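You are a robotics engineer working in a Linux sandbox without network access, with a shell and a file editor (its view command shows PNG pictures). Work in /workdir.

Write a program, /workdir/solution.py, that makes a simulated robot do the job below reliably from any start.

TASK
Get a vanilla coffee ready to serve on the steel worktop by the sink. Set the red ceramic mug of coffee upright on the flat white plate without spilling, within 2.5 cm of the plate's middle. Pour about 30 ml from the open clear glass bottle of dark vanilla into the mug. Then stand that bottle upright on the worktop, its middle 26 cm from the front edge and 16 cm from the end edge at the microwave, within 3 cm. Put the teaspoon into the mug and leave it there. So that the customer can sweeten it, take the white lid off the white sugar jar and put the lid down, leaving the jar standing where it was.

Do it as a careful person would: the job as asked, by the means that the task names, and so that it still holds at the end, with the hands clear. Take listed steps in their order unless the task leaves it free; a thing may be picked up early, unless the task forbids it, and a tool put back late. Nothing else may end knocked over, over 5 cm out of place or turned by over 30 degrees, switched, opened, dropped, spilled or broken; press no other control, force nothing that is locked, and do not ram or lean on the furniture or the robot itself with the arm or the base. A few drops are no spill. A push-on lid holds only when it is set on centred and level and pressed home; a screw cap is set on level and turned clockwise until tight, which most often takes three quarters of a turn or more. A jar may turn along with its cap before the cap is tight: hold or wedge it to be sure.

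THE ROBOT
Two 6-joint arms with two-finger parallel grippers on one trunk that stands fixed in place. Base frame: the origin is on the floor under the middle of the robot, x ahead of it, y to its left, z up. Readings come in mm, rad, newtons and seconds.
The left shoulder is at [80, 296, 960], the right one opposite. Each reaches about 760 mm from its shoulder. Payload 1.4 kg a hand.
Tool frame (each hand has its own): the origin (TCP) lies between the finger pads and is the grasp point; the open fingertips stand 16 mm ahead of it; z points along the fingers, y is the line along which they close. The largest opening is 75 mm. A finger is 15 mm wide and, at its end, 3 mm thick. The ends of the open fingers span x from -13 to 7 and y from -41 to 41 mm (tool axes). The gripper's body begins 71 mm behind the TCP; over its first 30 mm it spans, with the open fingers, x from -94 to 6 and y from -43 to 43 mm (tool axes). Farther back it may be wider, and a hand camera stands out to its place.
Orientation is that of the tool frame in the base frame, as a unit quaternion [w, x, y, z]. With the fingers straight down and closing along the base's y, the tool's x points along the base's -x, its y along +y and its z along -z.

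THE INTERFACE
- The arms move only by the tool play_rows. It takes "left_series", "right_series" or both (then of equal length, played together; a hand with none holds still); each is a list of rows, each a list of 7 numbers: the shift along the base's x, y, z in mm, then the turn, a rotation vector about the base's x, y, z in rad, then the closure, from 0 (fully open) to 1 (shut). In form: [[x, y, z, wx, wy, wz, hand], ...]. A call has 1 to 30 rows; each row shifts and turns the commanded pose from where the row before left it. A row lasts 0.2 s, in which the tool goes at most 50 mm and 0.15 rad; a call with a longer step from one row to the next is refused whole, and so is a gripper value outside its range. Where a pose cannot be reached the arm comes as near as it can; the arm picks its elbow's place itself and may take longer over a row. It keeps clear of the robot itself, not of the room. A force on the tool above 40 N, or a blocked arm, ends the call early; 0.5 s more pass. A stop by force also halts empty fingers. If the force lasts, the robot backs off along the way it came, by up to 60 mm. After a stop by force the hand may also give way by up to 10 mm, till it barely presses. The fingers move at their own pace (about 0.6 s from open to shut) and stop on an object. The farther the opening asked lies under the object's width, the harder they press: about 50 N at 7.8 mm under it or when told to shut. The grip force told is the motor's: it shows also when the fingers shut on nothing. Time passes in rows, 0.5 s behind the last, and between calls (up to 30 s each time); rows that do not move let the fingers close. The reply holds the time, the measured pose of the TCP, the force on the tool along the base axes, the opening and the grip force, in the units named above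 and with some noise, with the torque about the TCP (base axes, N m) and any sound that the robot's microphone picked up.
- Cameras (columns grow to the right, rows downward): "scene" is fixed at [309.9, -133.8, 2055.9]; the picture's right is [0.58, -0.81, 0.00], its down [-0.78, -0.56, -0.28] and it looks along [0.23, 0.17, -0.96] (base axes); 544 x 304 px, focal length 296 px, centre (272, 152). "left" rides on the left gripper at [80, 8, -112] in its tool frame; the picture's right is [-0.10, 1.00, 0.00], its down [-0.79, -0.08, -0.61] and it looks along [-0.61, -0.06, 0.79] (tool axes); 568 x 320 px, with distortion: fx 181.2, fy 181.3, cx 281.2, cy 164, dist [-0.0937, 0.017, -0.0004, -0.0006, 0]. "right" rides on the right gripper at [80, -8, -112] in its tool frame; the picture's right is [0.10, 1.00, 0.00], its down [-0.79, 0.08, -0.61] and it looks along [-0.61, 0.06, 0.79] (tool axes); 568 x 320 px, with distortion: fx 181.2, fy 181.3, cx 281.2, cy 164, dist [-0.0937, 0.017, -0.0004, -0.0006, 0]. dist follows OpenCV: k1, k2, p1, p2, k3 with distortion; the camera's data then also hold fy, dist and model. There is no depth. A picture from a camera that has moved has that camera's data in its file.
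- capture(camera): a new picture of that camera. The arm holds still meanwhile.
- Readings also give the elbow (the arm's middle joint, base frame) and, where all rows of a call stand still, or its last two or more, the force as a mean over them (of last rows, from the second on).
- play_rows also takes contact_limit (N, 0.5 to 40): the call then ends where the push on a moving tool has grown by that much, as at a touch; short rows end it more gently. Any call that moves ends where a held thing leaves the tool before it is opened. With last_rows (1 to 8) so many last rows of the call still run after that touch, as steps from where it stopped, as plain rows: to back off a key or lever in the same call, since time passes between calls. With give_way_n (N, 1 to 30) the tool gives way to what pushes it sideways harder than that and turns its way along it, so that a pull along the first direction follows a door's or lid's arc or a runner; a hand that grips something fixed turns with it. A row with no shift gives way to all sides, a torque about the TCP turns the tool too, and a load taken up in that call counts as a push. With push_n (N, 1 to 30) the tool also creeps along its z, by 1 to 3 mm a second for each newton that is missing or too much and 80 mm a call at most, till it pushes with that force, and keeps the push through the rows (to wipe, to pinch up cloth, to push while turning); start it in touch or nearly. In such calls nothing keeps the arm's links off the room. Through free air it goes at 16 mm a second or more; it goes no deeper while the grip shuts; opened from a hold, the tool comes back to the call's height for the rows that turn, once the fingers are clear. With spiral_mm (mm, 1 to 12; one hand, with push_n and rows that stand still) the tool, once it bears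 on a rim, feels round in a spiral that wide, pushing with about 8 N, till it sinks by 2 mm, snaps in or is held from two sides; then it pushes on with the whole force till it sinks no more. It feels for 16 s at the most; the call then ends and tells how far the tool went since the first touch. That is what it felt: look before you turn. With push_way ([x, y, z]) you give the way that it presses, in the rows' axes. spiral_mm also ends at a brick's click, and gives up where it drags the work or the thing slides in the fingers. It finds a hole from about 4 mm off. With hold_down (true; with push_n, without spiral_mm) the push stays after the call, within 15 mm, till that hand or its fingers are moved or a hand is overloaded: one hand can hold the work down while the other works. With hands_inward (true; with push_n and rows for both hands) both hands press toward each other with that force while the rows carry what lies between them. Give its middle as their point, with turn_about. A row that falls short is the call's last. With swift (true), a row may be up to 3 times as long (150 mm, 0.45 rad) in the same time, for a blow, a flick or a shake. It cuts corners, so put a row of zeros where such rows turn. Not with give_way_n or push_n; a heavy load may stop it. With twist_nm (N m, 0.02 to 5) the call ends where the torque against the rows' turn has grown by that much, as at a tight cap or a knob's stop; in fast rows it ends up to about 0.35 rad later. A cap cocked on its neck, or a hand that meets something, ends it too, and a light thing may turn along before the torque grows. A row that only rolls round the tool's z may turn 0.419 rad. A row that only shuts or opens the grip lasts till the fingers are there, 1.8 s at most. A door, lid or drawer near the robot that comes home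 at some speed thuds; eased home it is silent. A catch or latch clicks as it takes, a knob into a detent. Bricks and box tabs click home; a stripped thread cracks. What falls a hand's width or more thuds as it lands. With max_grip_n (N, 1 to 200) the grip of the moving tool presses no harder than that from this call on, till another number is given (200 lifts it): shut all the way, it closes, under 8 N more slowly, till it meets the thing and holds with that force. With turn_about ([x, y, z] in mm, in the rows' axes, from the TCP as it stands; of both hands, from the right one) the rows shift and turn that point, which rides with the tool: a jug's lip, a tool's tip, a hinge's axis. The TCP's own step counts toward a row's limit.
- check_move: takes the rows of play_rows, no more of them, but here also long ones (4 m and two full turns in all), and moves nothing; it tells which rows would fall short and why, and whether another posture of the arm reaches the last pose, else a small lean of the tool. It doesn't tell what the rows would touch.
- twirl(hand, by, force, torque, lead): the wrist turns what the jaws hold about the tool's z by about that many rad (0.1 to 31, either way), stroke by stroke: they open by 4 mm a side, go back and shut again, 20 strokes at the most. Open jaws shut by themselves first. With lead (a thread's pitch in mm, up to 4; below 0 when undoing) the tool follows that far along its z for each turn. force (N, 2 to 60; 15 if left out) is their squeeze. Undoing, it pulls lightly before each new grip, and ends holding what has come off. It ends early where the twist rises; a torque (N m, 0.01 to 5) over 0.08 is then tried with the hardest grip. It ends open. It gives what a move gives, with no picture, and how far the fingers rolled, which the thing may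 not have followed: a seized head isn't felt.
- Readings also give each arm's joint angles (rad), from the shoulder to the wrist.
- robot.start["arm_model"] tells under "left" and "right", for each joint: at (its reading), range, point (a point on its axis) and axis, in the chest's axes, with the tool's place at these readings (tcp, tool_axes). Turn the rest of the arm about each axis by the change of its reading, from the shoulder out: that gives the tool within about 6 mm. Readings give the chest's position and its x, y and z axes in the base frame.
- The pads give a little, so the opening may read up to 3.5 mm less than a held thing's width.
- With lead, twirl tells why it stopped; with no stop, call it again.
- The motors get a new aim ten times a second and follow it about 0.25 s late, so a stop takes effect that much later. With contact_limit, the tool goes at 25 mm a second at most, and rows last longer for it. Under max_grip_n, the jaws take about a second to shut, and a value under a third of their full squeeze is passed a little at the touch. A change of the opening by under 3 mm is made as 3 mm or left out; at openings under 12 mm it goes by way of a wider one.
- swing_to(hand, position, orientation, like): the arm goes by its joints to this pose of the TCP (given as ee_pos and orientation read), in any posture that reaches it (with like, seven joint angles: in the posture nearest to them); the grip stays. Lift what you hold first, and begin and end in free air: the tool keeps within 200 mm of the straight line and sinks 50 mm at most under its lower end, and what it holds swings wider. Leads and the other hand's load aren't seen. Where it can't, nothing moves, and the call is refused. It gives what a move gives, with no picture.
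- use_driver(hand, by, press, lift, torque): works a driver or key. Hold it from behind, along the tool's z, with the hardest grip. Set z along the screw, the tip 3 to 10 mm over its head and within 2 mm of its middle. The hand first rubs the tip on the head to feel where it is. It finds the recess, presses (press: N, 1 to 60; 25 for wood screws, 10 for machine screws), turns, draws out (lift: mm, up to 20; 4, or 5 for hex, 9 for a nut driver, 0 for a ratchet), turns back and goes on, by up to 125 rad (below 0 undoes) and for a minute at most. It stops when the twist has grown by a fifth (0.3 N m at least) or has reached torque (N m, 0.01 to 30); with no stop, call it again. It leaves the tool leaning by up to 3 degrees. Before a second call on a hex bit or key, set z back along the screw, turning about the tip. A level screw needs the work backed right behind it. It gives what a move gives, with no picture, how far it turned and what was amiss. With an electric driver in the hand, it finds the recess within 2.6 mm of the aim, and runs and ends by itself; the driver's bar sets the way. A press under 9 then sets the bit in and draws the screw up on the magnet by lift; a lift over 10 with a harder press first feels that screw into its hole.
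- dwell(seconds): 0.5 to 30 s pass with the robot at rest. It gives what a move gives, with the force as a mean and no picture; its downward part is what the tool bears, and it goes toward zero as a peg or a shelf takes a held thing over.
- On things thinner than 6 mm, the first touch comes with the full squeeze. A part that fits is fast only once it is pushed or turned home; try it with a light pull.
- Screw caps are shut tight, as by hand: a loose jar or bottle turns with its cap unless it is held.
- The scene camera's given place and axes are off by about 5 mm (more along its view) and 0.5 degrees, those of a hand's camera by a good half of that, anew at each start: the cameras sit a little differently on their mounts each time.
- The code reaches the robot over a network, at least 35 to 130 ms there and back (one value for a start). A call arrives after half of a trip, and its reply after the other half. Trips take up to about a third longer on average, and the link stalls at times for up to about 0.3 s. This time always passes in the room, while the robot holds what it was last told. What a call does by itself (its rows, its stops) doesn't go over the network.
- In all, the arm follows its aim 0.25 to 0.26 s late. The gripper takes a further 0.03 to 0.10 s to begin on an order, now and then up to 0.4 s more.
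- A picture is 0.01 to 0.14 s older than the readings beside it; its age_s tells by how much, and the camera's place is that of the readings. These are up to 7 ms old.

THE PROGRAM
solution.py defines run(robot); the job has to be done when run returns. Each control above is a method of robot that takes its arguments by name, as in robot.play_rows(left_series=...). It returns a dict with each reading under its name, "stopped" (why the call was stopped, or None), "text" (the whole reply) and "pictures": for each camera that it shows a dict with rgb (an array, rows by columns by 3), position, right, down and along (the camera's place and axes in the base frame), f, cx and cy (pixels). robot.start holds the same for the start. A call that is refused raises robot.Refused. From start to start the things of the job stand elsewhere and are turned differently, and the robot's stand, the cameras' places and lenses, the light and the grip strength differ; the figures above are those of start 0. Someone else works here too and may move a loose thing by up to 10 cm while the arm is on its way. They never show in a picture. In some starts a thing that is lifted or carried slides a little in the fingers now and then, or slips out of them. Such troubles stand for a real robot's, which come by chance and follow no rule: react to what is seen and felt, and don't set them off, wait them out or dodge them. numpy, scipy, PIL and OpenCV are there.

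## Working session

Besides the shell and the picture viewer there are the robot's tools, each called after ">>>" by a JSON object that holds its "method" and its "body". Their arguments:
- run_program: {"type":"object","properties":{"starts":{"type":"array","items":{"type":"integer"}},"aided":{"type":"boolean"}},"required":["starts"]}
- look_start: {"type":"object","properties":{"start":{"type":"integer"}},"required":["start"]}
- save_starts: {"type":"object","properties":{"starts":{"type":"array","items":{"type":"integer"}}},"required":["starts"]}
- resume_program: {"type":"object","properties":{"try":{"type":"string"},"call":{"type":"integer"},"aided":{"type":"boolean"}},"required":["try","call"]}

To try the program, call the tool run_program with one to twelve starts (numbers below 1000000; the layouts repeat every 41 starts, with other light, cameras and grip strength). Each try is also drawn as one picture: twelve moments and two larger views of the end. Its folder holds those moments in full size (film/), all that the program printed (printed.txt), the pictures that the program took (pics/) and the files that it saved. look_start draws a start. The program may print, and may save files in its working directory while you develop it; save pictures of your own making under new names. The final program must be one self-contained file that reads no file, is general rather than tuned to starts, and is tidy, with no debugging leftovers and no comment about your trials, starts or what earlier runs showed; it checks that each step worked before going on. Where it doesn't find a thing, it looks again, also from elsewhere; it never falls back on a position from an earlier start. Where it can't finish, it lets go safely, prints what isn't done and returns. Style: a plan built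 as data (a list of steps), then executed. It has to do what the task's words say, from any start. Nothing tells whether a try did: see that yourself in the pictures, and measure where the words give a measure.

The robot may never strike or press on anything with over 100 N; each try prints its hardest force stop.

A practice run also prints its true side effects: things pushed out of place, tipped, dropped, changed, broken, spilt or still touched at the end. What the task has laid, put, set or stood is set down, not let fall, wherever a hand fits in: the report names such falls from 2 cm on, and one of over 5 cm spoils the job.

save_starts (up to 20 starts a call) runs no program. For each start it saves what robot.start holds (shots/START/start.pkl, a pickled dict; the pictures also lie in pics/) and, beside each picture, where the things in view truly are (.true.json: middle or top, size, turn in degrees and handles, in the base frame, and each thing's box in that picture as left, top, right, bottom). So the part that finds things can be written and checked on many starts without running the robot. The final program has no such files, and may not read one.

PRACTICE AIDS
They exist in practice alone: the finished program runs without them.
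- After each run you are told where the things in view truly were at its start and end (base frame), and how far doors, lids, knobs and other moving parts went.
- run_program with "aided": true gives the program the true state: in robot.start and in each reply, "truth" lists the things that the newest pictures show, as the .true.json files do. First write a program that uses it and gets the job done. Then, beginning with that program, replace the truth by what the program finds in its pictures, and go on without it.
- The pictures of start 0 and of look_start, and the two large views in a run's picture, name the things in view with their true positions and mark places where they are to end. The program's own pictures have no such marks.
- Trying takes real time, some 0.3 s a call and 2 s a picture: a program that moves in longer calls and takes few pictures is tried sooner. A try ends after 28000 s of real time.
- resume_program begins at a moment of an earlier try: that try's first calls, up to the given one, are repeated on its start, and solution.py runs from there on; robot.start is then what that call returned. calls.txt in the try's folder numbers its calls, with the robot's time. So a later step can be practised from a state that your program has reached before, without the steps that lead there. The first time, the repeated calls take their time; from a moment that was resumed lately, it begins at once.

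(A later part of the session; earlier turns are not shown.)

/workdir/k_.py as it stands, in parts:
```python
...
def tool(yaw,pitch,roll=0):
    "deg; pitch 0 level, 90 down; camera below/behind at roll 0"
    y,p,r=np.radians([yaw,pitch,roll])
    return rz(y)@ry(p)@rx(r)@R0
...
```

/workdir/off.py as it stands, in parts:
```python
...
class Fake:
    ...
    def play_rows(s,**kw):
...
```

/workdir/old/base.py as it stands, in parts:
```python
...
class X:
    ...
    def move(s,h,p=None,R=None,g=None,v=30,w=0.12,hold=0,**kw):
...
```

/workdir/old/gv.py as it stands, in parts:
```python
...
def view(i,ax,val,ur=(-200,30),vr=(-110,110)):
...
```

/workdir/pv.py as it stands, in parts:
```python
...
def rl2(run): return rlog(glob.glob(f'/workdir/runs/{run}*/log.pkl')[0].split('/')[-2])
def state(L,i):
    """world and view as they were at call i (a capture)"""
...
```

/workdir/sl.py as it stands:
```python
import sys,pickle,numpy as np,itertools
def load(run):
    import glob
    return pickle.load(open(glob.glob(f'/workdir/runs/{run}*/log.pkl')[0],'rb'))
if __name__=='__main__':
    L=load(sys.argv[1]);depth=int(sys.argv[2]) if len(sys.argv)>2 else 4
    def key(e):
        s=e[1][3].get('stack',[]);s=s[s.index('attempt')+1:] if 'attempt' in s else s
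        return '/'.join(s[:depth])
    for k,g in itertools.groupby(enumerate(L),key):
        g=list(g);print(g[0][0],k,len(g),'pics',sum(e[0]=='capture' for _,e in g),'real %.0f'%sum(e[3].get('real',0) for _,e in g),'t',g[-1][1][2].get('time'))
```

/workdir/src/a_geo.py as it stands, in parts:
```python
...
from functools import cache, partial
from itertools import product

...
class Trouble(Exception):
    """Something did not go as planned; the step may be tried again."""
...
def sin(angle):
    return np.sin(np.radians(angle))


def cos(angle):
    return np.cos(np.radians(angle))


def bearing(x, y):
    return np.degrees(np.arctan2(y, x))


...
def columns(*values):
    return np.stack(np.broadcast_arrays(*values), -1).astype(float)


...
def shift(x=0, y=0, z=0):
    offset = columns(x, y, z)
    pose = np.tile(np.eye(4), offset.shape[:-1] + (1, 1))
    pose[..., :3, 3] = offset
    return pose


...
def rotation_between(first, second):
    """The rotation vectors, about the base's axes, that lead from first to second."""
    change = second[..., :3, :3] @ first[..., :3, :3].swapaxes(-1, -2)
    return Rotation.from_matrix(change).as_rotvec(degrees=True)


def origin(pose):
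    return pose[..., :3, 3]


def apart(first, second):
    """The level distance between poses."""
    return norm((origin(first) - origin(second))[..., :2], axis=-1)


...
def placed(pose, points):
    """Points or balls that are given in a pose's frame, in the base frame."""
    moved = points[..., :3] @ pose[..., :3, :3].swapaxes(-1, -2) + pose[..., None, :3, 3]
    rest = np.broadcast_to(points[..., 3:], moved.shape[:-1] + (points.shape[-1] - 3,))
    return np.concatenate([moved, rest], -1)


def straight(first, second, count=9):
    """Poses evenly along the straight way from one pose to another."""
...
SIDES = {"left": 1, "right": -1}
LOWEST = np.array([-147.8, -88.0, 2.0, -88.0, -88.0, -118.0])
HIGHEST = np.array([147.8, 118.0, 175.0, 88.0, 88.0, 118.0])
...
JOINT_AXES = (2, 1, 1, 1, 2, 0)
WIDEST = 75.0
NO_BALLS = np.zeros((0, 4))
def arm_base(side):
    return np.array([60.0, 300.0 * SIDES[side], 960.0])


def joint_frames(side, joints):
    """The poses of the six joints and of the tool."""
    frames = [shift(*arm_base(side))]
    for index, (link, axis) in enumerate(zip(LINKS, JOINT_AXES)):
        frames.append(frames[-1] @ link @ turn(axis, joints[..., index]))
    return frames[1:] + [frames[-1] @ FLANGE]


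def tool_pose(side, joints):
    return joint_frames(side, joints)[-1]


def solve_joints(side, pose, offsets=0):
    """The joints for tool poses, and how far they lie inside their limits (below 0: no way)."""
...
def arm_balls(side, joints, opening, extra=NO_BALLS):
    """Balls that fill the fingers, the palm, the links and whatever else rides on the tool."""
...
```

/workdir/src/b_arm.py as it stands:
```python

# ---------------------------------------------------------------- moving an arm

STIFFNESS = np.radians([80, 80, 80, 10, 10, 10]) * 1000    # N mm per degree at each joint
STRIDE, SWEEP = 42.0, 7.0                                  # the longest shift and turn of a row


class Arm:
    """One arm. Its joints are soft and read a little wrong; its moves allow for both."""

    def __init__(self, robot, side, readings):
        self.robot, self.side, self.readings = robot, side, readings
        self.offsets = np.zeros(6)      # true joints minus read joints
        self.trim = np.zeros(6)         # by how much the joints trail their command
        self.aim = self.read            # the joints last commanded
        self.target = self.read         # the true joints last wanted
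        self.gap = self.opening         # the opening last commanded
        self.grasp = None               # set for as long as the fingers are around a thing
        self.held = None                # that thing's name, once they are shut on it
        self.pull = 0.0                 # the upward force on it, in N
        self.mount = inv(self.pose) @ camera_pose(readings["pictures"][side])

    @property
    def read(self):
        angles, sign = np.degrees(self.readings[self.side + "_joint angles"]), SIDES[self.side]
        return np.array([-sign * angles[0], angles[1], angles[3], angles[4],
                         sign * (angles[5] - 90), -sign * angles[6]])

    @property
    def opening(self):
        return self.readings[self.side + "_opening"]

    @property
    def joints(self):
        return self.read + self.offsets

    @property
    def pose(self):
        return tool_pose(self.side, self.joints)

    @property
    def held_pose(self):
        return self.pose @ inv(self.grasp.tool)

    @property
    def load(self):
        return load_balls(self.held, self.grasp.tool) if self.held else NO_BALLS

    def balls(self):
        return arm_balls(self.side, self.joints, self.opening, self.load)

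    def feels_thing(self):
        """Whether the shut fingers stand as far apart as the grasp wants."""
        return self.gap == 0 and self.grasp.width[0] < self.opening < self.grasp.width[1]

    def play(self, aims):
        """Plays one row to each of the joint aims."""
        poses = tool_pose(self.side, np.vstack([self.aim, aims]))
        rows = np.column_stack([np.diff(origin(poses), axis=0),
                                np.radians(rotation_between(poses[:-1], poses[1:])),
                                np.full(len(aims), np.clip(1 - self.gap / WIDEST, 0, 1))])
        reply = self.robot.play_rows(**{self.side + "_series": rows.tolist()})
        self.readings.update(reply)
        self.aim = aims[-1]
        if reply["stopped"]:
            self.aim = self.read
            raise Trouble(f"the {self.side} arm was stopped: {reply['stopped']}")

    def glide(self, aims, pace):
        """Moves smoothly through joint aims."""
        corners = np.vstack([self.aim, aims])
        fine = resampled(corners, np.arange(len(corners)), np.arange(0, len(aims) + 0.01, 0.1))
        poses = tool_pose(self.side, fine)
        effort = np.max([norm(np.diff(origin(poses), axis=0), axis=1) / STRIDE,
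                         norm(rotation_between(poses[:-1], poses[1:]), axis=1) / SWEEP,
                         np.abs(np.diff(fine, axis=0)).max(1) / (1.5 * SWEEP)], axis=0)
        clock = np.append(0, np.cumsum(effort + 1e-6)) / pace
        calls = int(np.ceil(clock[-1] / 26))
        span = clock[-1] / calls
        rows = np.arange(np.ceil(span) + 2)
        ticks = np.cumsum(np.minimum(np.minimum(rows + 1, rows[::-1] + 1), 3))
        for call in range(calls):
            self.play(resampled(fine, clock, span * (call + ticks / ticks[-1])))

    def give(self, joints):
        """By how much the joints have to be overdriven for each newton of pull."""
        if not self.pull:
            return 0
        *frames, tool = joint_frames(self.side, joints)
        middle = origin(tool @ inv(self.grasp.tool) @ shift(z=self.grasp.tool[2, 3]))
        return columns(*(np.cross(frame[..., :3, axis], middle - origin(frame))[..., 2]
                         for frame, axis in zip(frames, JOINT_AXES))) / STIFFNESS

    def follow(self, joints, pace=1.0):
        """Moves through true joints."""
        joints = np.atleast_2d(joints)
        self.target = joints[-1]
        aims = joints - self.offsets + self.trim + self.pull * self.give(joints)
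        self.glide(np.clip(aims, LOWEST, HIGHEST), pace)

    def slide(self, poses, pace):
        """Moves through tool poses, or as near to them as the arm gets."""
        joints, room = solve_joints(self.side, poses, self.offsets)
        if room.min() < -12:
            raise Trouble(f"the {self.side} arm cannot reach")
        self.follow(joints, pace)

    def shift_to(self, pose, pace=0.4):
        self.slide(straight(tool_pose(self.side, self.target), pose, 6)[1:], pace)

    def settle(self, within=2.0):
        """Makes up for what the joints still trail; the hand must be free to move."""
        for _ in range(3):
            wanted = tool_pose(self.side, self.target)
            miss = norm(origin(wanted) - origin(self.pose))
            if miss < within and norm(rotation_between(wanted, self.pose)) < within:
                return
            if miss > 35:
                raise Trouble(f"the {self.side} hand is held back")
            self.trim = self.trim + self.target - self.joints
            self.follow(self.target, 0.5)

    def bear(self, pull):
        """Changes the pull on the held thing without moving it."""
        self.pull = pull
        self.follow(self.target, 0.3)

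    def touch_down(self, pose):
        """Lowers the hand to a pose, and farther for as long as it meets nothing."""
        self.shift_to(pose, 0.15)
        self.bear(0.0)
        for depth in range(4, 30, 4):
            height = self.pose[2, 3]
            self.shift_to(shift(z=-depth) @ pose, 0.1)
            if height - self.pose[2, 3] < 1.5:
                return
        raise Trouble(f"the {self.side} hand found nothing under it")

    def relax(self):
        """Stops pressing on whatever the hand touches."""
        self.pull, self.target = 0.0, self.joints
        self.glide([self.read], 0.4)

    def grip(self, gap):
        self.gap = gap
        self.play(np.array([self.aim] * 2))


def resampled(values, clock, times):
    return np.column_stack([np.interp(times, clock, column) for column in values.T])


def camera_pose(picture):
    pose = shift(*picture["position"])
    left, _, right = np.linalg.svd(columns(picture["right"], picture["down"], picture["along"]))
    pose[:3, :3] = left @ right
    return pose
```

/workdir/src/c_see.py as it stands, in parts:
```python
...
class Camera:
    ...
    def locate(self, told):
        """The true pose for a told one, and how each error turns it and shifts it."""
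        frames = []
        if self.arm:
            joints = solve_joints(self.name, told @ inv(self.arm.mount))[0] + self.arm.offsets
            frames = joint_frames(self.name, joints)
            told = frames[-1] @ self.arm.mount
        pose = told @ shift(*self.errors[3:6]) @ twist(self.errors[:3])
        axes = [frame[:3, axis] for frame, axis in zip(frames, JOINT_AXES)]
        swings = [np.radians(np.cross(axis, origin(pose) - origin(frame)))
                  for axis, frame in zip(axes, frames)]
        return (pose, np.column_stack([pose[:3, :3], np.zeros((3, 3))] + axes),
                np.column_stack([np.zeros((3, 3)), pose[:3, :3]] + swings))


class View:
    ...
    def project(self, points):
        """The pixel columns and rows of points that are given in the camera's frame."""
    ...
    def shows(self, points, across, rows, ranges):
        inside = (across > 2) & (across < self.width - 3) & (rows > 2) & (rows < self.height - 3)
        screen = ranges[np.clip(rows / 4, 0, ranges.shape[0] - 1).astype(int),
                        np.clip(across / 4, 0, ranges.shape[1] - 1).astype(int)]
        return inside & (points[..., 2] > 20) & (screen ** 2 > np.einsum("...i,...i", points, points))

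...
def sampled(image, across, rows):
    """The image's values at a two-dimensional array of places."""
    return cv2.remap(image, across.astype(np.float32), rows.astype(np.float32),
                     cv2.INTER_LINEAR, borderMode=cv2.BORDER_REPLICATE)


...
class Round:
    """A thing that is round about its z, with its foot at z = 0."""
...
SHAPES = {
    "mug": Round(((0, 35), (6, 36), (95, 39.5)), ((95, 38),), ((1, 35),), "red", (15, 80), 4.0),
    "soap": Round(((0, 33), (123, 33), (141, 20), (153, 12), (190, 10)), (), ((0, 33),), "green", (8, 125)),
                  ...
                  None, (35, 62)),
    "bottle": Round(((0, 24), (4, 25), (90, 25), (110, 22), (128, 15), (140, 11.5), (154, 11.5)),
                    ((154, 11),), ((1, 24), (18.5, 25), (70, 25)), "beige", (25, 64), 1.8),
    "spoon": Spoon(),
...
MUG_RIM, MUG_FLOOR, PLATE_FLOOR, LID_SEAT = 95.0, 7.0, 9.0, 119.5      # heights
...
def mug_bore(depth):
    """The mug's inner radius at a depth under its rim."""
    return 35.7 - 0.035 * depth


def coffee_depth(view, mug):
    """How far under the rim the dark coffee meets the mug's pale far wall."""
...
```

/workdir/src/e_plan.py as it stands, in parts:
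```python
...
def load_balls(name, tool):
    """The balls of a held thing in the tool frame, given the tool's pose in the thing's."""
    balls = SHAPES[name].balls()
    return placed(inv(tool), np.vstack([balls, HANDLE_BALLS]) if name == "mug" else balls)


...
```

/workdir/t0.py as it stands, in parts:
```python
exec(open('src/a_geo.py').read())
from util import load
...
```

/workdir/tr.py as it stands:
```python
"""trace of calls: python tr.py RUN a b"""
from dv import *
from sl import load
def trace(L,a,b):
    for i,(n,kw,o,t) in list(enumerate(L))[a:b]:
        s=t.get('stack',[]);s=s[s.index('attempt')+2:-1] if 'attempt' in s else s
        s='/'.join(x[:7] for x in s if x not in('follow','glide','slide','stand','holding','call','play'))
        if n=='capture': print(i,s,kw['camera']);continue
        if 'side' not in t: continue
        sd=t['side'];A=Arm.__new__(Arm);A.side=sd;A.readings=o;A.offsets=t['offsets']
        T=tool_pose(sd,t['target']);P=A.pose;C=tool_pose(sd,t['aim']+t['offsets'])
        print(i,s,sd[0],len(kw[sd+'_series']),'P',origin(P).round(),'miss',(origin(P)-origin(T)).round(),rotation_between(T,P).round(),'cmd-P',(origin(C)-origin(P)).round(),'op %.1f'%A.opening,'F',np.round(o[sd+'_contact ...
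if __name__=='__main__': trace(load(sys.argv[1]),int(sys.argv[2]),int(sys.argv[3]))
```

```bash
cd /workdir; python tr.py 017 24 41 | cut -c1-170; python tr.py 017 60 76 | cut -c1-170;  python tr.py 017 92 124 | grep -v look| cut -c1-170; python - <<'E'
from sl import load
L=load('017')
for i in (36,37,72,73): print(i,L[i][2]['text'][:900],'\n')
E
```

```text
24 pick/close_o/travel/proceed/settle l 3 P [ 444. -138. 1052.] miss [ 1. -1. -1.] [-0. -0. -0.] cmd-P [-1. -1. -4.] op 30.9 F [-0.  1.  1.] pull 0.0 
25 pick/close_o/travel/proceed/glance left
26 pick/close_o/shift_t l 5 P [ 450. -145. 1033.] miss [-2.  2. -3.] [0. 0. 0.] cmd-P [ 1. -4. -2.] op 30.9 F [-2.  4. -1.] pull 0.0 
27 pick/close_o/settle l 3 P [ 454. -149. 1037.] miss [ 1. -2.  1.] [-0. -0.  0.] cmd-P [-0. -2. -3.] op 30.9 F [-4.  6. -2.] pull 0.0 
28 pick/close_o/settle l 3 P [ 454. -149. 1036.] miss [ 2. -2.  0.] [-0. -0.  0.] cmd-P [-2. -0. -3.] op 30.9 F [ 2. -1.  2.] pull 0.0 
29 pick/close_o/settle l 3 P [ 453. -147. 1031.] miss [ 0. -0. -6.] [ 0.  0. -0.] cmd-P [-2. -0.  3.] op 30.9 F [ 5. -5.  2.] pull 0.0 
30 pick/close_o/shift_t l 5 P [ 460. -155. 1018.] miss [-3.  3.  0.] [ 0.  0. -0.] cmd-P [ 1. -3. -3.] op 30.9 F [-3.  3.  0.] pull 0.0 
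31 pick/close_o/settle l 3 P [ 465. -160. 1020.] miss [ 2. -2.  2.] [-0. -0. -0.] cmd-P [-1. -1. -6.] op 30.9 F [ 1. -1.  2.] pull 0.0 
32 pick/close_o/settle l 3 P [ 463. -159. 1017.] miss [ 0. -1. -1.] [-0. -0. -0.] cmd-P [-1. -0. -5.] op 30.9 F [0. 0. 0.] pull 0.0 
33 pick/close_o/shift_t l 5 P [ 471. -168.  998.] miss [-2.  1. -2.] [0. 0. 0.] cmd-P [ 2. -2. -4.] op 31.0 F [-10.  10.  -2.] pull 0.0 
34 pick/close_o/settle l 3 P [ 473. -171. 1000.] miss [-0. -1.  0.] [ 0. -0. -0.] cmd-P [ 2. -1. -4.] op 30.9 F [ 2. -2.  1.] pull 0.0 
35 pick/close_o/grip l 2 P [ 474. -170. 1000.] miss [ 1. -1.  1.] [-0. -0.  0.] cmd-P [ 0. -2. -4.] op 9.9 F [-1.  2. -0.] pull 0.0 
36 pick/bear l 6 P [ 476. -171. 1003.] miss [ 3. -2.  4.] [-1. -1. -0.] cmd-P [ 8. -8. 32.] op 8.5 F [-3.  3. -2.] pull 4.0 
37 pick/shift_t l 7 P [ 480. -178. 1053.] miss [ 7. -9. 25.] [-4. -3. -0.] cmd-P [ 3. -0. 11.] op 0.0 F [-0. -0.  0.] pull 4.0 STOP
38 park/let_go/relax l 3 P [ 480. -178. 1053.] miss [0. 0. 0.] [0. 0. 0.] cmd-P [0. 0. 0.] op 0.0 F [ 0. -1.  0.] pull 0.0 
39 park/let_go/grip l 2 P [ 481. -178. 1052.] miss [ 0. -0. -0.] [-0. -0.  0.] cmd-P [-0.  0.  0.] op 31.0 F [ 3. -4.  3.] pull 0.0 
40 park/let_go/shift_t l 9 P [ 453. -147. 1097.] miss [ 6. -6. -6.] [-0. -0. -0.] cmd-P [-4.  3.  3.] op 31.0 F [ 5. -5.  3.] pull 0.0 
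60 pick/close_o/shift_t l 5 P [ 438. -195. 1036.] miss [-1. -0. -2.] [ 0.  0. -0.] cmd-P [ 0. -4. -2.] op 34.2 F [-4.  6. -1.] pull 0.0 
61 pick/close_o/settle l 3 P [ 439. -198. 1039.] miss [ 0. -3.  0.] [-1. -0.  0.] cmd-P [ 0. -1. -2.] op 34.2 F [-4.  6. -1.] pull 0.0 
62 pick/close_o/settle l 3 P [ 440. -196. 1038.] miss [ 1. -1. -1.] [-0. -0.  0.] cmd-P [-1. -1. -2.] op 34.2 F [-1.  1.  0.] pull 0.0 
63 pick/close_o/settle l 3 P [ 438. -196. 1036.] miss [-0. -1. -2.] [0. 0. 0.] cmd-P [-1. -0.  1.] op 34.2 F [-3.  4. -2.] pull 0.0 
64 pick/close_o/shift_t l 5 P [ 446. -204. 1021.] miss [-2.  2.  1.] [0. 0. 0.] cmd-P [ 1. -3. -3.] op 34.2 F [-3.  5. -1.] pull 0.0 
65 pick/close_o/settle l 3 P [ 447. -208. 1022.] miss [-1. -1.  2.] [-0. -0. -0.] cmd-P [ 2. -2. -5.] op 34.2 F [-6.  8. -2.] pull 0.0 
66 pick/close_o/settle l 3 P [ 448. -208. 1022.] miss [-0. -1.  2.] [-0. -0. -0.] cmd-P [ 2. -1. -7.] op 34.2 F [-3.  4.  0.] pull 0.0 
67 pick/close_o/settle l 3 P [ 449. -208. 1020.] miss [ 1. -1. -0.] [-0. -0. -0.] cmd-P [ 1.  0. -7.] op 34.2 F [-1.  1.  1.] pull 0.0 
68 pick/close_o/shift_t l 5 P [ 457. -217. 1000.] miss [-1.  1. -2.] [ 0.  0. -0.] cmd-P [ 3. -2. -5.] op 34.2 F [-5.  5. -0.] pull 0.0 
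69 pick/close_o/settle l 3 P [ 457. -218. 1001.] miss [-0.  0. -1.] [ 0.  0. -0.] cmd-P [ 3. -2. -4.] op 34.2 F [-5.  7. -2.] pull 0.0 
70 pick/close_o/grip l 2 P [ 460. -218. 1002.] miss [2. 0. 0.] [0. 0. 0.] cmd-P [ 1. -2. -6.] op 15.1 F [-4.  4.  0.] pull 0.0 
71 pick/bear l 6 P [ 460. -220. 1007.] miss [ 3. -1.  5.] [-1. -0.  0.] cmd-P [ 8. -8. 35.] op 12.2 F [-3.  4. -4.] pull 4.0 
72 pick/shift_t l 6 P [ 460. -221. 1029.] miss [ 2. -2. -1.] [-0. -0.  0.] cmd-P [ 8. -6. 41.] op 12.2 F [-11.  14.  -9.] pull 4.0 
73 set_dow/carry/proceed l 14 P [ 537. -131. 1069.] miss [-17. -53.  31.] [-4. -5. -1.] cmd-P [30. 46.  9.] op 0.0 F [ 1.  0. -0.] pull 4.0 STOP
74 park/let_go/relax l 3 P [ 537. -131. 1069.] miss [0. 0. 0.] [0. 0. 0.] cmd-P [0. 0. 0.] op 0.0 F [ 0.  0. -0.] pull 0.0 
75 park/let_go/grip l 2 P [ 537. -131. 1069.] miss [0. 0. 0.] [0. 0. 0.] cmd-P [0. 0. 0.] op 34.0 F [-1.  1. -1.] pull 0.0 
92 pick/close_o/travel/proceed/settle l 3 P [ 467. -151. 1049.] miss [ 0. -2. -5.] [ 0. -0. -0.] cmd-P [-2. -1.  1.] op 34.4 F [ 5. -5.  2.] pull 0.0 
93 pick/close_o/travel/proceed/settle l 3 P [ 467. -150. 1049.] miss [ 1. -2. -5.] [-0.  0.  0.] cmd-P [-2.  0.  6.] op 34.4 F [ 2. -2. -2.] pull 0.0 
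94 pick/close_o/travel/proceed/glance left
95 pick/close_o/shift_t l 5 P [ 476. -157. 1043.] miss [-4.  1.  3.] [-0.  0.  0.] cmd-P [ 2. -2. -2.] op 34.4 F [-9.  9. -3.] pull 0.0 
96 pick/close_o/settle l 3 P [ 480. -158. 1039.] miss [ 0. -0. -1.] [-0.  0.  0.] cmd-P [ 2. -2. -1.] op 34.4 F [-6.  4. -2.] pull 0.0 
97 pick/close_o/shift_t l 5 P [ 490. -169. 1020.] miss [ 0.  1. -1.] [-0.  0.  0.] cmd-P [ 2. -3. -2.] op 34.4 F [-5.  5. -1.] pull 0.0 
98 pick/close_o/shift_t l 5 P [ 500. -179. 1002.] miss [-0.  1. -1.] [-0.  0.  0.] cmd-P [ 2. -3. -2.] op 34.4 F [-1.  1.  0.] pull 0.0 
99 pick/close_o/grip l 2 P [ 501. -179. 1003.] miss [1. 1. 0.] [-0.  0.  0.] cmd-P [ 2. -3. -3.] op 12.3 F [-3.  2.  0.] pull 0.0 
100 pick/bear l 6 P [ 502. -181. 1008.] miss [ 2. -1.  6.] [-1. -1.  0.] cmd-P [ 9. -8. 38.] op 9.7 F [-4.  3. -5.] pull 4.0 
101 pick/shift_t l 6 P [ 502. -181. 1034.] miss [ 2. -1.  3.] [-1. -0.  0.] cmd-P [ 7. -7. 40.] op 9.2 F [-5.  5. -7.] pull 4.0 
102 set_dow/carry/proceed l 11 P [ 566.  -81. 1025.] miss [  4.  -3. -12.] [-0.  1.  0.] cmd-P [ 7. -4. 55.] op 9.2 F [ 4. -4. -3.] pull 4.0 
103 set_dow/carry/proceed/settle l 3 P [ 564.  -77. 1040.] miss [2. 1. 2.] [-0. -0.  0.] cmd-P [ 5. -4. 53.] op 9.1 F [ 4. -4. -5.] pull 4.0 
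104 set_dow/carry/proceed/glance left
108 set_dow/carry/proceed l 9 P [ 611.    4. 1048.] miss [-2. -1.  5.] [-0. -1. -0.] cmd-P [ 8. -2. 50.] op 9.1 F [-3.  0. -6.] pull 4.0 
109 set_dow/carry/proceed/glance left
113 set_dow/carry/proceed l 8 P [ 620.   86. 1036.] miss [-0. -1. -0.] [ 0. -0.  0.] cmd-P [ 8. -2. 51.] op 9.1 F [ 4. -1. -4.] pull 4.0 
114 set_dow/carry/proceed/glance left
118 set_dow/touch_d/shift_t l 7 P [ 621.   86. 1016.] miss [0. 0. 8.] [ 0. -1.  0.] cmd-P [ 9. -3. 43.] op 9.1 F [ 6. -2. -1.] pull 4.0 
119 set_dow/touch_d/bear l 6 P [ 621.   87. 1014.] miss [0. 1. 6.] [ 0. -1.  0.] cmd-P [-2. -0.  3.] op 9.1 F [ 6. -2.  1.] pull 0.0 
120 set_dow/touch_d/shift_t l 3 P [ 620.   87. 1014.] miss [-0.  1. 10.] [ 0. -1. -0.] cmd-P [-1. -0. -1.] op 9.1 F [ 6. -2.  4.] pull 0.0 
121 set_dow/let_go/relax l 3 P [ 620.   87. 1014.] miss [-0.  0. -0.] [0. 0. 0.] cmd-P [ 0. -0.  0.] op 9.1 F [-5.  1. -2.] pull 0.0 
122 set_dow/let_go/grip l 2 P [ 621.   87. 1015.] miss [ 1. -0.  1.] [-0. -0. -0.] cmd-P [-1.  0. -1.] op 34.1 F [ 2. -0.  1.] pull 0.0 
123 set_dow/let_go/shift_t l 10 P [ 591.  118. 1074.] miss [ 3. -0.  5.] [ 0. -1.  0.] cmd-P [-5.  1.  4.] op 34.1 F [ 4. -1.  1.] pull 0.0 
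36 time: 57.9
left_ee_pos: [471.2, -166.7, 993.7]
left_orientation: [0.401, 0.343, 0.824, -0.207]
left_contact_force: [-2.6, 3.0, -2.5]
left_ft_torque: [0.14, 0.22, 0.12]
left_opening: 8.5
left_finger_force: 50.1
left_joint angles: [0.836, 0.768, 0.0, 0.96, 0.48, 1.543, 0.061]
left_elbow: [195.9, 149.1, 1150.1]
right_ee_pos: [226.8, -323.7, 1164.8]
right_orientation: [0.391, 0.043, 0.918, 0.039]
right_contact_force: [0.8, 1.2, 0.9]
right_ft_torque: [0.01, 0.03, -0.06]
right_opening: 75.0
right_finger_force: 0.0
right_joint angles: [-0.424, -0.614, 0.0, 1.574, 1.433, 1.232, -0.197]
right_elbow: [-61.0, -246.1, 1176.0]
left joints allow a turn about the tool's z of: [2.094, -1.92]
chest position: [0.1, 0.0, 960.2]
chest axes: [[1.0, 0.0, 0.0], [0.0, 1.0, 0.0], [0.0, 0.0, 1.0]] 

37 time: 60.4
left_ee_pos: [477.0, -173.2, 1040.9]
left_orientation: [0.428, 0.338, 0.808, -0.22]
left_contact_force: [-0.1, -0.1, 0.5]
left_ft_torque: [0.03, 0.01, 0.02]
left_opening: 0.0
left_finger_force: 38.2
left_joint angles: [0.838, 0.785, 0.0, 0.784, 0.567, 1.543, 0.061]
left_elbow: [197.8, 146.9, 1146.8]
right_ee_pos: [227.0, -323.7, 1164.6]
right_orientation: [0.391, 0.043, 0.919, 0.039]
right_contact_force: [0.9, -0.3, -0.3]
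right_ft_torque: [0.02, -0.02, -0.02]
right_opening: 75.0
right_finger_force: 0.1
right_joint angles: [-0.422, -0.613, 0.0, 1.574, 1.433, 1.234, -0.197]
right_elbow: [-60.0, -246.0, 1176.0]
left joints allow a turn about the tool's z of: [2.094, -1.92]
chest position: [0.1, 0.0, 960.2]
chest axes: [[1.0, 0.0, 0.0], [0.0, 1.0, 0.0], [0.0, 0.0, 1.0]]
stopped in row 7 (left hand): the held thing left the tool; the commanded pose is now the measured one 

72 time: 103.4
left_ee_pos: [456.6, -216.1, 1016.8]
left_orientation: [0.461, 0.347, 0.779, -0.246]
left_contact_force: [-10.6, 13.7, -9.4]
left_ft_torque: [-0.27, 0.07, -0.09]
left_opening: 12.2
left_finger_force: 49.5
left_joint angles: [0.911, 0.777, 0.0, 0.967, 0.298, 1.571, 0.072]
left_elbow: [186.0, 138.0, 1148.2]
right_ee_pos: [226.9, -323.8, 1164.6]
right_orientation: [0.391, 0.043, 0.919, 0.039]
right_contact_force: [0.0, 0.8, -0.1]
right_ft_torque: [0.0, 0.02, 0.02]
right_opening: 75.0
right_finger_force: 0.0
right_joint angles: [-0.424, -0.614, 0.0, 1.574, 1.433, 1.234, -0.197]
right_elbow: [-60.0, -246.0, 1176.0]
left joints allow a turn about the tool's z of: [2.094, -1.92]
chest position: [0.2, 0.0, 960.2]
chest axes: [[1.0, 0.0, -0.0001], [0.0, 1.0, 0.0], [0.0001, 0.0, 1.0]] 

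73 time: 107.3
left_ee_pos: [533.2, -127.4, 1056.2]
left_orientation: [0.51, 0.326, 0.755, -0.25]
left_contact_force: [0.6, 0.4, -0.5]
left_ft_torque: [0.0, 0.0, 0.03]
left_opening: 0.0
left_finger_force: 36.7
left_joint angles: [0.695, 0.642, 0.0, 1.124, 0.171, 1.412, -0.012]
left_elbow: [197.0, 186.0, 1171.1]
right_ee_pos: [226.9, -323.8, 1164.6]
right_orientation: [0.391, 0.043, 0.919, 0.039]
right_contact_force: [1.2, 0.7, 0.8]
right_ft_torque: [-0.01, 0.03, -0.01]
right_opening: 75.0
right_finger_force: 0.0
right_joint angles: [-0.424, -0.614, 0.0, 1.576, 1.433, 1.234, -0.197]
right_elbow: [-60.0, -246.0, 1176.0]
left joints allow a turn about the tool's z of: [1.92, -2.094]
chest position: [0.1, 0.0, 960.2]
chest axes: [[1.0, 0.0, 0.0], [0.0, 1.0, 0.0], [0.0, 0.0, 1.0]]
stopped in row 10 (left hand): the held thing left the tool; the commanded pose is now the measured one 
```

```bash
cd /workdir; cat t13.py; cat rl.py; ls runs/017_start0/ runs | head -40; tail -5 runs/017_start0/calls.txt | cut -c1-200
```

```text
from pv import *
np.set_printoptions(precision=2)
W={'mug':4.8,'bottle':2.1,'lid':.2,'spoon':.2,None:0,'jar':2.2,'open jar':2.2}
D=[]
for run in sys.argv[1:]:
  L=rl2(run)
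  for i,(n,kw,o,t) in enumerate(L):
    if n!='capture' or kw['camera']=='scene': continue
    t['errors']=L[-1][3]['errors']
    w,v=state(L,i);a=w.arms[kw['camera']];tot=np.zeros(3)
    for sl in(2,1.5,1,.6,.4):
        m,f=v.squareness(sl);R=twist(-m);v.pose[:3,:3]=R[:3,:3]@v.pose[:3,:3];tot-=m
    if np.linalg.eigvalsh(f).min()<2: continue
    *fr,tool=joint_frames(a.side,a.joints);ax=np.array([f[:3,k] for f,k in zip(fr,JOINT_AXES)])
    lev=lambda p:np.array([np.cross(f[:3,k],p-origin(f))[2] for f,k in zip(fr,JOINT_AXES)])/100
    D.append((run,i,a.side,a.held,tot,ax,lev(origin(tool@shift(-44,0,-110))),lev(origin(tool))*W[a.held],a.joints))
pickle.dump(D,open('/tmp/D.pkl','wb'))
seen=set()
for run,i,sd,h,tot,ax,g,l,q in D:
    k=(sd,h,tuple((q/8).round()))
    if k in seen: continue
    seen.add(k);print(i,sd[0],h,'pitch %.2f'%(tot@ax[1]),'rest',(tot-(tot@ax[1])*ax[1]).round(1),'lever',g[1:].round(1))
import pickle,cv2,numpy as np
def rlog(run):
    L=pickle.load(open(f'/workdir/runs/{run}/log.pkl','rb'))
    for n,kw,o,tag in L:
        for p in o['pictures'].values(): p['rgb']=cv2.imdecode(np.frombuffer(p['rgb'],np.uint8),-1)
    return L
runs:
004_start1
005_start0
006_start0
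006_start31
007_start0
008_start0
009_start0
010_start0
011_start0
012_start0
013_start0
014_start0
015_start0
015_start17
015_start18
015_start2
015_start25
015_start30
015_start34
015_start37
015_start38
015_start6
015_start8
015_start9
016_start0
017_start0

runs/017_start0/:
calls.txt
film
film.png
log.pkl
pics
printed.txt
solution.py
413 568.3 s capture
414 568.6 s capture
415 569.6 s capture
416 569.8 s capture
417 570.1 s capture
```

```bash
cd /workdir; cp -r src old/src_c4; python - <<'E'
s=open('src/b_arm.py').read()
head,rest=s.split('class Arm:')
tail=rest[rest.index('def resampled'):]
head='''

# ---------------------------------------------------------------- moving an arm

STIFFNESS = np.radians([80, 80, 80, 10, 10, 10]) * 1000    # N mm per degree at each joint
FRICTION = np.array([0.2, 0.72, 0.43, 0.32, 0.25, 0.2])    # by so much a moving joint lags
STRIDE, SWEEP = 42.0, 7.0                                  # the longest shift and turn of a row


'''
body='''class Arm:
    """One arm. Its joints are soft, stick and read a little wrong; its moves allow for that."""

    def __init__(self, robot, side, readings):
        self.robot, self.side, self.readings = robot, side, readings
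        self.offsets = np.zeros(6)      # the constant part of true joints minus read joints
        self.trim = np.zeros(6)         # by how much the joints come to rest off their aim
        self.command = self.read        # the joints last commanded
        self.lead = np.zeros(6)         # the part of that command which overcomes friction
        self.target = self.joints       # the true joints last wanted
        self.gap = self.opening         # the opening wanted by the end of the next move
        self.last_gap = self.gap
        self.grasp = None               # set for as long as the fingers are around a thing
        self.held = None                # that thing's name, once they are shut on it
        self.pull = 0.0                 # the upward force on it, in N
        self.mount = inv(tool_pose(side, self.read)) @ camera_pose(readings["pictures"][side])

    @property
    def read(self):
        angles, sign = np.degrees(self.readings[self.side + "_joint angles"]), SIDES[self.side]
        return np.array([-sign * angles[0], angles[1], angles[3], angles[4],
                         sign * (angles[5] - 90), -sign * angles[6]])

    @property
    def opening(self):
        return self.readings[self.side + "_opening"]

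    @property
    def joints(self):
        return self.read + self.misreading(self.read)

    @property
    def pose(self):
        return tool_pose(self.side, self.joints)

    @property
    def wanted(self):
        return tool_pose(self.side, self.target)

    @property
    def held_pose(self):
        return self.pose @ inv(self.grasp.tool)

    @property
    def load(self):
        return load_balls(self.held, self.grasp.tool) if self.held else NO_BALLS

    def balls(self):
        return arm_balls(self.side, self.joints, self.opening, self.load)

    def feels_thing(self):
        """Whether the shut fingers stand as far apart as the grasp wants."""
        return self.gap == 0 and self.grasp.width[0] < self.opening < self.grasp.width[1]

    def misreading(self, joints):
        """True joints minus read joints: the offsets, and the shoulder's bend under the arm's weight."""
        lever = apart(tool_pose(self.side, joints) @ shift(-44, 0, -110), shift(*arm_base(self.side)))
        return self.offsets + columns(0, 0.0029 * (lever - 320), 0, 0, 0, 0)

    def give(self, joints):
        """By how much the joints have to be overdriven for the pull."""
        if not self.pull:
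            return 0
        *frames, tool = joint_frames(self.side, joints)
        middle = origin(tool @ inv(self.grasp.tool) @ shift(z=self.grasp.tool[2, 3]))
        return self.pull * columns(*(np.cross(frame[..., :3, axis], middle - origin(frame))[..., 2]
                                     for frame, axis in zip(frames, JOINT_AXES))) / STIFFNESS

    def play(self, commands):
        """Plays one row to each of the joint commands."""
        poses = tool_pose(self.side, np.vstack([self.command, commands]))
        gaps = np.where(np.arange(len(commands))[::-1] < 3, self.gap, self.last_gap)
        rows = np.column_stack([np.diff(origin(poses), axis=0),
                                np.radians(rotation_between(poses[:-1], poses[1:])),
                                np.clip(1 - gaps / WIDEST, 0, 1)])
        reply = self.robot.play_rows(**{self.side + "_series": rows.tolist()})
        self.readings.update(reply)
        self.command, self.last_gap = commands[-1], self.gap
        if reply["stopped"]:
            self.command, self.lead, self.target = self.read, np.zeros(6), self.joints
            raise Trouble(f"the {self.side} arm was stopped: {reply['stopped']}")

    def follow(self, joints, pace=1.0):
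        """Moves smoothly through true joints."""
        joints = np.atleast_2d(joints)
        aims = np.vstack([self.command - self.lead,
                          joints - self.misreading(joints) + self.trim + self.give(joints)])
        aims = resampled(aims, np.arange(len(aims)), np.arange(0, len(joints) + 0.01, 0.1))
        leads = list(accumulate(np.diff(aims, axis=0), initial=self.lead,
                                func=lambda lead, step: np.clip(lead + 5 * step, -FRICTION, FRICTION)))
        commands = np.clip(aims + leads, LOWEST, HIGHEST)
        self.target, self.lead = joints[-1], leads[-1]
        poses = tool_pose(self.side, commands)
        effort = np.max([norm(np.diff(origin(poses), axis=0), axis=1) / STRIDE,
                         norm(rotation_between(poses[:-1], poses[1:]), axis=1) / SWEEP,
                         np.abs(np.diff(commands, axis=0)).max(1) / (1.5 * SWEEP)], axis=0)
        plain = norm(np.diff(origin(tool_pose(self.side, aims)), axis=0), axis=1) / STRIDE
        clock = np.append(0, np.cumsum(np.maximum(effort, plain / pace) + 1e-6))
        calls = int(np.ceil(clock[-1] / 26))
        span = clock[-1] / calls
        rows = np.arange(np.ceil(span) + 2)
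        ticks = np.cumsum(np.minimum(np.minimum(rows + 1, rows[::-1] + 1), 3))
        for call in range(calls):
            self.play(resampled(commands, clock, span * (call + ticks / ticks[-1])))

    def slide(self, poses, pace):
        """Moves through tool poses, or as near to them as the arm gets."""
        joints, room = solve_joints(self.side, poses, self.offsets)
        if room.min() < -12:
            raise Trouble(f"the {self.side} arm cannot reach")
        self.follow(joints, pace)

    def shift_to(self, pose, pace):
        self.slide(straight(self.wanted, pose, 6), pace)

    def settle(self, within):
        """Makes up for what the joints still trail; the hand must be free to move."""
        for _ in range(3):
            miss = norm(origin(self.wanted) - origin(self.pose))
            if miss > 45:
                raise Trouble(f"the {self.side} hand is held back")
            near = max(miss, norm(rotation_between(self.wanted, self.pose))) < within
            self.trim = self.trim + (0.5 if near else 0.9) * (self.target - self.joints)
            if near:
                return
            self.follow(self.target, 0.5)

    def bear(self, pull):
        """Changes the pull on the held thing without moving it."""
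        self.pull = pull
        self.follow(self.target, 0.4)

    def touch_down(self, pose):
        """Lowers the hand to a pose, and farther for as long as it meets nothing."""
        self.shift_to(pose, 0.2)
        self.pull = 0.0
        for depth in (10, 20, 30):
            self.shift_to(shift(z=-depth) @ pose, 0.25)
            if self.pose[2, 3] > self.wanted[2, 3] + 6:
                return
        raise Trouble(f"the {self.side} hand found nothing under it")

    def relax(self):
        """Stops pressing on whatever the hand touches."""
        self.pull, self.trim = 0.0, np.zeros(6)
        self.follow(self.joints, 0.5)

    def grip(self, gap):
        self.gap = gap
        self.play(np.array([self.command] * 2))


'''
open('src/b_arm.py','w').write(head+body+tail)
s=open('src/a_geo.py').read()
s=s.replace("from itertools import product","from itertools import accumulate, product")
open('src/a_geo.py','w').write(s)
E
```

```text
(no output)
```

```bash
cd /workdir; python - <<'E'
def sub(path,*pairs):
    s=open(path).read()
    for a,b in zip(pairs[::2],pairs[1::2]):
        assert s.count(a)==1,(path,a,s.count(a))
        s=s.replace(a,b)
    open(path,'w').write(s)
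open('ed.py','w').write('''def sub(path,*pairs):
    s=open('/workdir/'+path).read()
    for a,b in zip(pairs[::2],pairs[1::2]):
        assert s.count(a)==1,(path,a,s.count(a))
        s=s.replace(a,b)
    open('/workdir/'+path,'w').write(s)
def between(path,a,b,new):
    s=open('/workdir/'+path).read();assert s.count(a)==1,(a,s.count(a));i=s.index(a);j=s.index(b,i+1) if b else len(s)
    open('/workdir/'+path,'w').write(s[:i]+new+s[j:])
''')
from ed import *
between('src/b_arm.py','        poses = tool_pose(self.side, commands)\n','        calls = int(','''        clock = np.append(0, np.cumsum(np.maximum(effort(self.side, commands), effort(self.side, aims) / pace)))
''')
sub('src/b_arm.py','def resampled(','''def effort(side, joints):
    """How many rows at full speed each step from one set of joints to the next takes."""
    poses = tool_pose(side, joints)
    return np.max([norm(np.diff(origin(poses), axis=0), axis=1) / STRIDE,
                   norm(rotation_between(poses[:-1], poses[1:]), axis=1) / SWEEP,
                   np.abs(np.diff(joints, axis=0)).max(1) / (1.5 * SWEEP)], axis=0) + 1e-6


def resampled(''')
sub('src/c_see.py','''            joints = solve_joints(self.name, told @ inv(self.arm.mount))[0] + self.arm.offsets
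            frames = joint_frames(self.name, joints)
''','''            read = solve_joints(self.name, told @ inv(self.arm.mount))[0]
            frames = joint_frames(self.name, read + self.arm.misreading(read))
''','"red", (15, 80), 4.0)','"red", (15, 80), 4.8)',
'''Round(((0, 24), (4, 25), (90, 25), (110, 22), (128, 15), (140, 11.5), (154, 11.5)),
                    ((154, 11),), ((1, 24), (18.5, 25), (70, 25)), "beige", (25, 64), 1.8),''',
'''Round(((0, 23.5), (4, 24.5), (90, 24.5), (110, 22), (128, 15), (140, 11.5), (154, 11.5)),
                    ((154, 11),), ((1, 23.5), (18.5, 24.5), (70, 24.5)), "beige", (25, 64), 2.1),''')
E
python pv.py 017 2 2 -182 -214 -220 -224 >/dev/null; python - <<'E'
import cv2
im=cv2.imread('/workdir/v/a.png');print(im.shape)
E
```

```text
(1280, 2272, 3)
```

View /workdir/v/a.png

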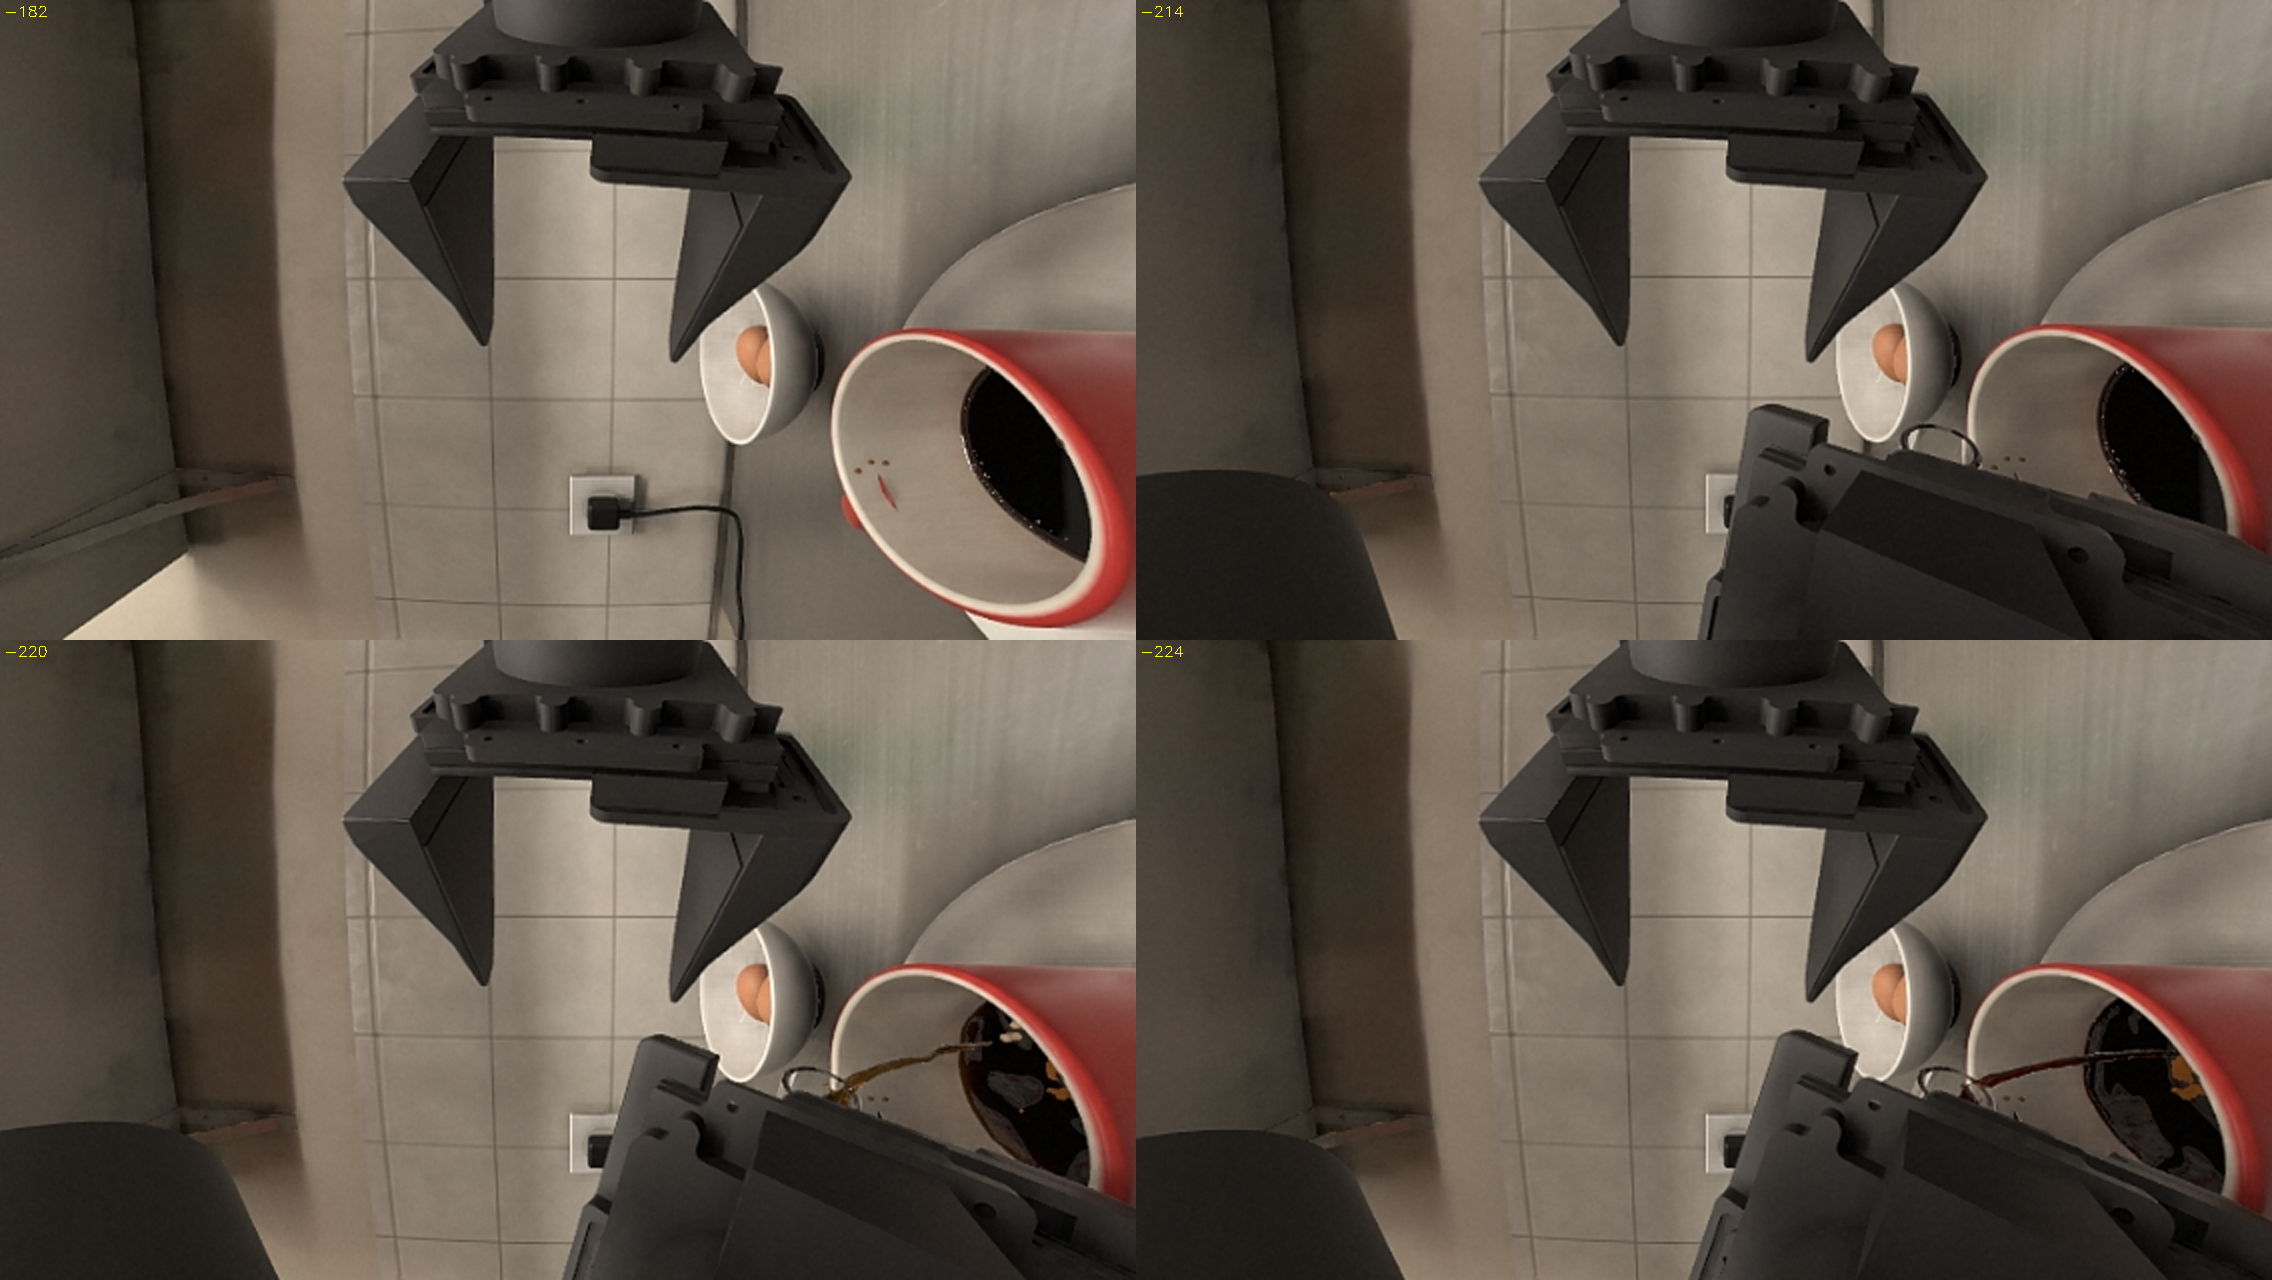

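```bash
cd /workdir; python - <<'E'
from ed import *
between('src/c_see.py','def coffee_depth(',None,'''def coffee_depths(view, mug):
    """How far under the rim the dark coffee meets the pale far wall, all along it; NaN if hidden."""
    eye = origin(inv(mug) @ view.pose)
    depth, angle = np.meshgrid(np.arange(12, 75, 0.1), bearing(*-eye[:2]) + np.linspace(-60, 60, 61))
    wall = columns(mug_bore(depth) * cos(angle), mug_bore(depth) * sin(angle), MUG_RIM - depth)
    at_rim = wall + (eye - wall) * (depth / (eye[2] - wall[..., 2]))[..., None]
    points = placed(inv(view.pose) @ mug, wall)
    pixels = view.project(points)
    shown = (norm(at_rim[..., :2], axis=-1) < mug_bore(0) - 2) & view.shows(points, *pixels, view.screened)
    light = ndimage.gaussian_filter(sampled(view.rgb, *pixels).mean(2), (0.7, 3))
    mean = ndimage.uniform_filter1d(light, 40)
    above, below = np.roll(mean, 40, 1), np.roll(mean, -25, 1)
    edge = (light < 0.68 * above) & (below < 0.55 * above) & ndimage.minimum_filter1d(shown, 60) & (depth > 20)
    return np.where(edge.any(1), depth[0, edge.argmax(1)], np.nan)


def coffee_gain(before, after):
    """How many ml lie between two readings of the coffee's depths."""
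    both = ~np.isnan(before + after)
    if both.sum() < 8:
        raise Trouble("the coffee's level does not show")
    return np.median((np.pi * mug_bore((before + after) / 2) ** 2 * (before - after))[both]) / 1000
''')
E
cat > t15.py <<'E'
from pv import *
L=rl2('017');m=L[183][3]['watched'];w,v=state(L,182);b=coffee_depths(v,m);print(b[::3])
for i in range(186,226,2):
    w,v=state(L,i);a=coffee_depths(v,m);print(i,L[i][3]['tilt'],(~np.isnan(a+b)).sum(),'%.1f'%coffee_gain(b,a),(b-a)[::4] if i>215 else '')
E
python t15.py
```

```text
[ nan  nan  nan 64.3 64.5 64.5 64.7 64.7 65.8 65.8 65.7 65.4 64.8 64.7 64.7 64.6 64.5 64.5  nan  nan  nan]
186 58 43 0.0 
188 60 43 0.4 
190 62 43 0.4 
192 64 43 0.4 
194 66 42 0.2 
196 68 41 -0.4 
198 70 38 0.4 
200 72 38 1.2 
202 74 29 1.4 
204 76 32 1.4 
206 78 34 1.4 
208 80 35 1.8 
210 82 36 1.4 
212 84 38 1.8 
214 86 40 1.8 
216 87.2 41 1.4 [ nan  nan  nan  0.7  0.5  0.4  1.3  1.4  0.9 -1.7 -0.2 -0.3 -2.4  nan  nan  nan]
218 89.2 42 1.8 [ nan  nan  nan  0.6  0.6  0.5  1.3  1.4  0.9 -0.4 -0.2 -0.2 -0.7  nan  nan  nan]
220 91.2 42 5.1 [ nan  nan  nan  1.6 12.4  1.4  2.2  2.1  1.9  1.2  1.   1.3  0.5  nan  nan  nan]
222 92.4 43 9.2 [nan nan nan 2.6 6.9 2.5 3.6 3.8 3.3 2.5 2.3 2.1 1.8 nan nan nan]
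224 93.58126648287859 41 21.6 [nan nan nan 6.1 6.1 5.6 7.8 8.3 7.7 6.2 5.7 5.4 4.8 nan nan nan]
```

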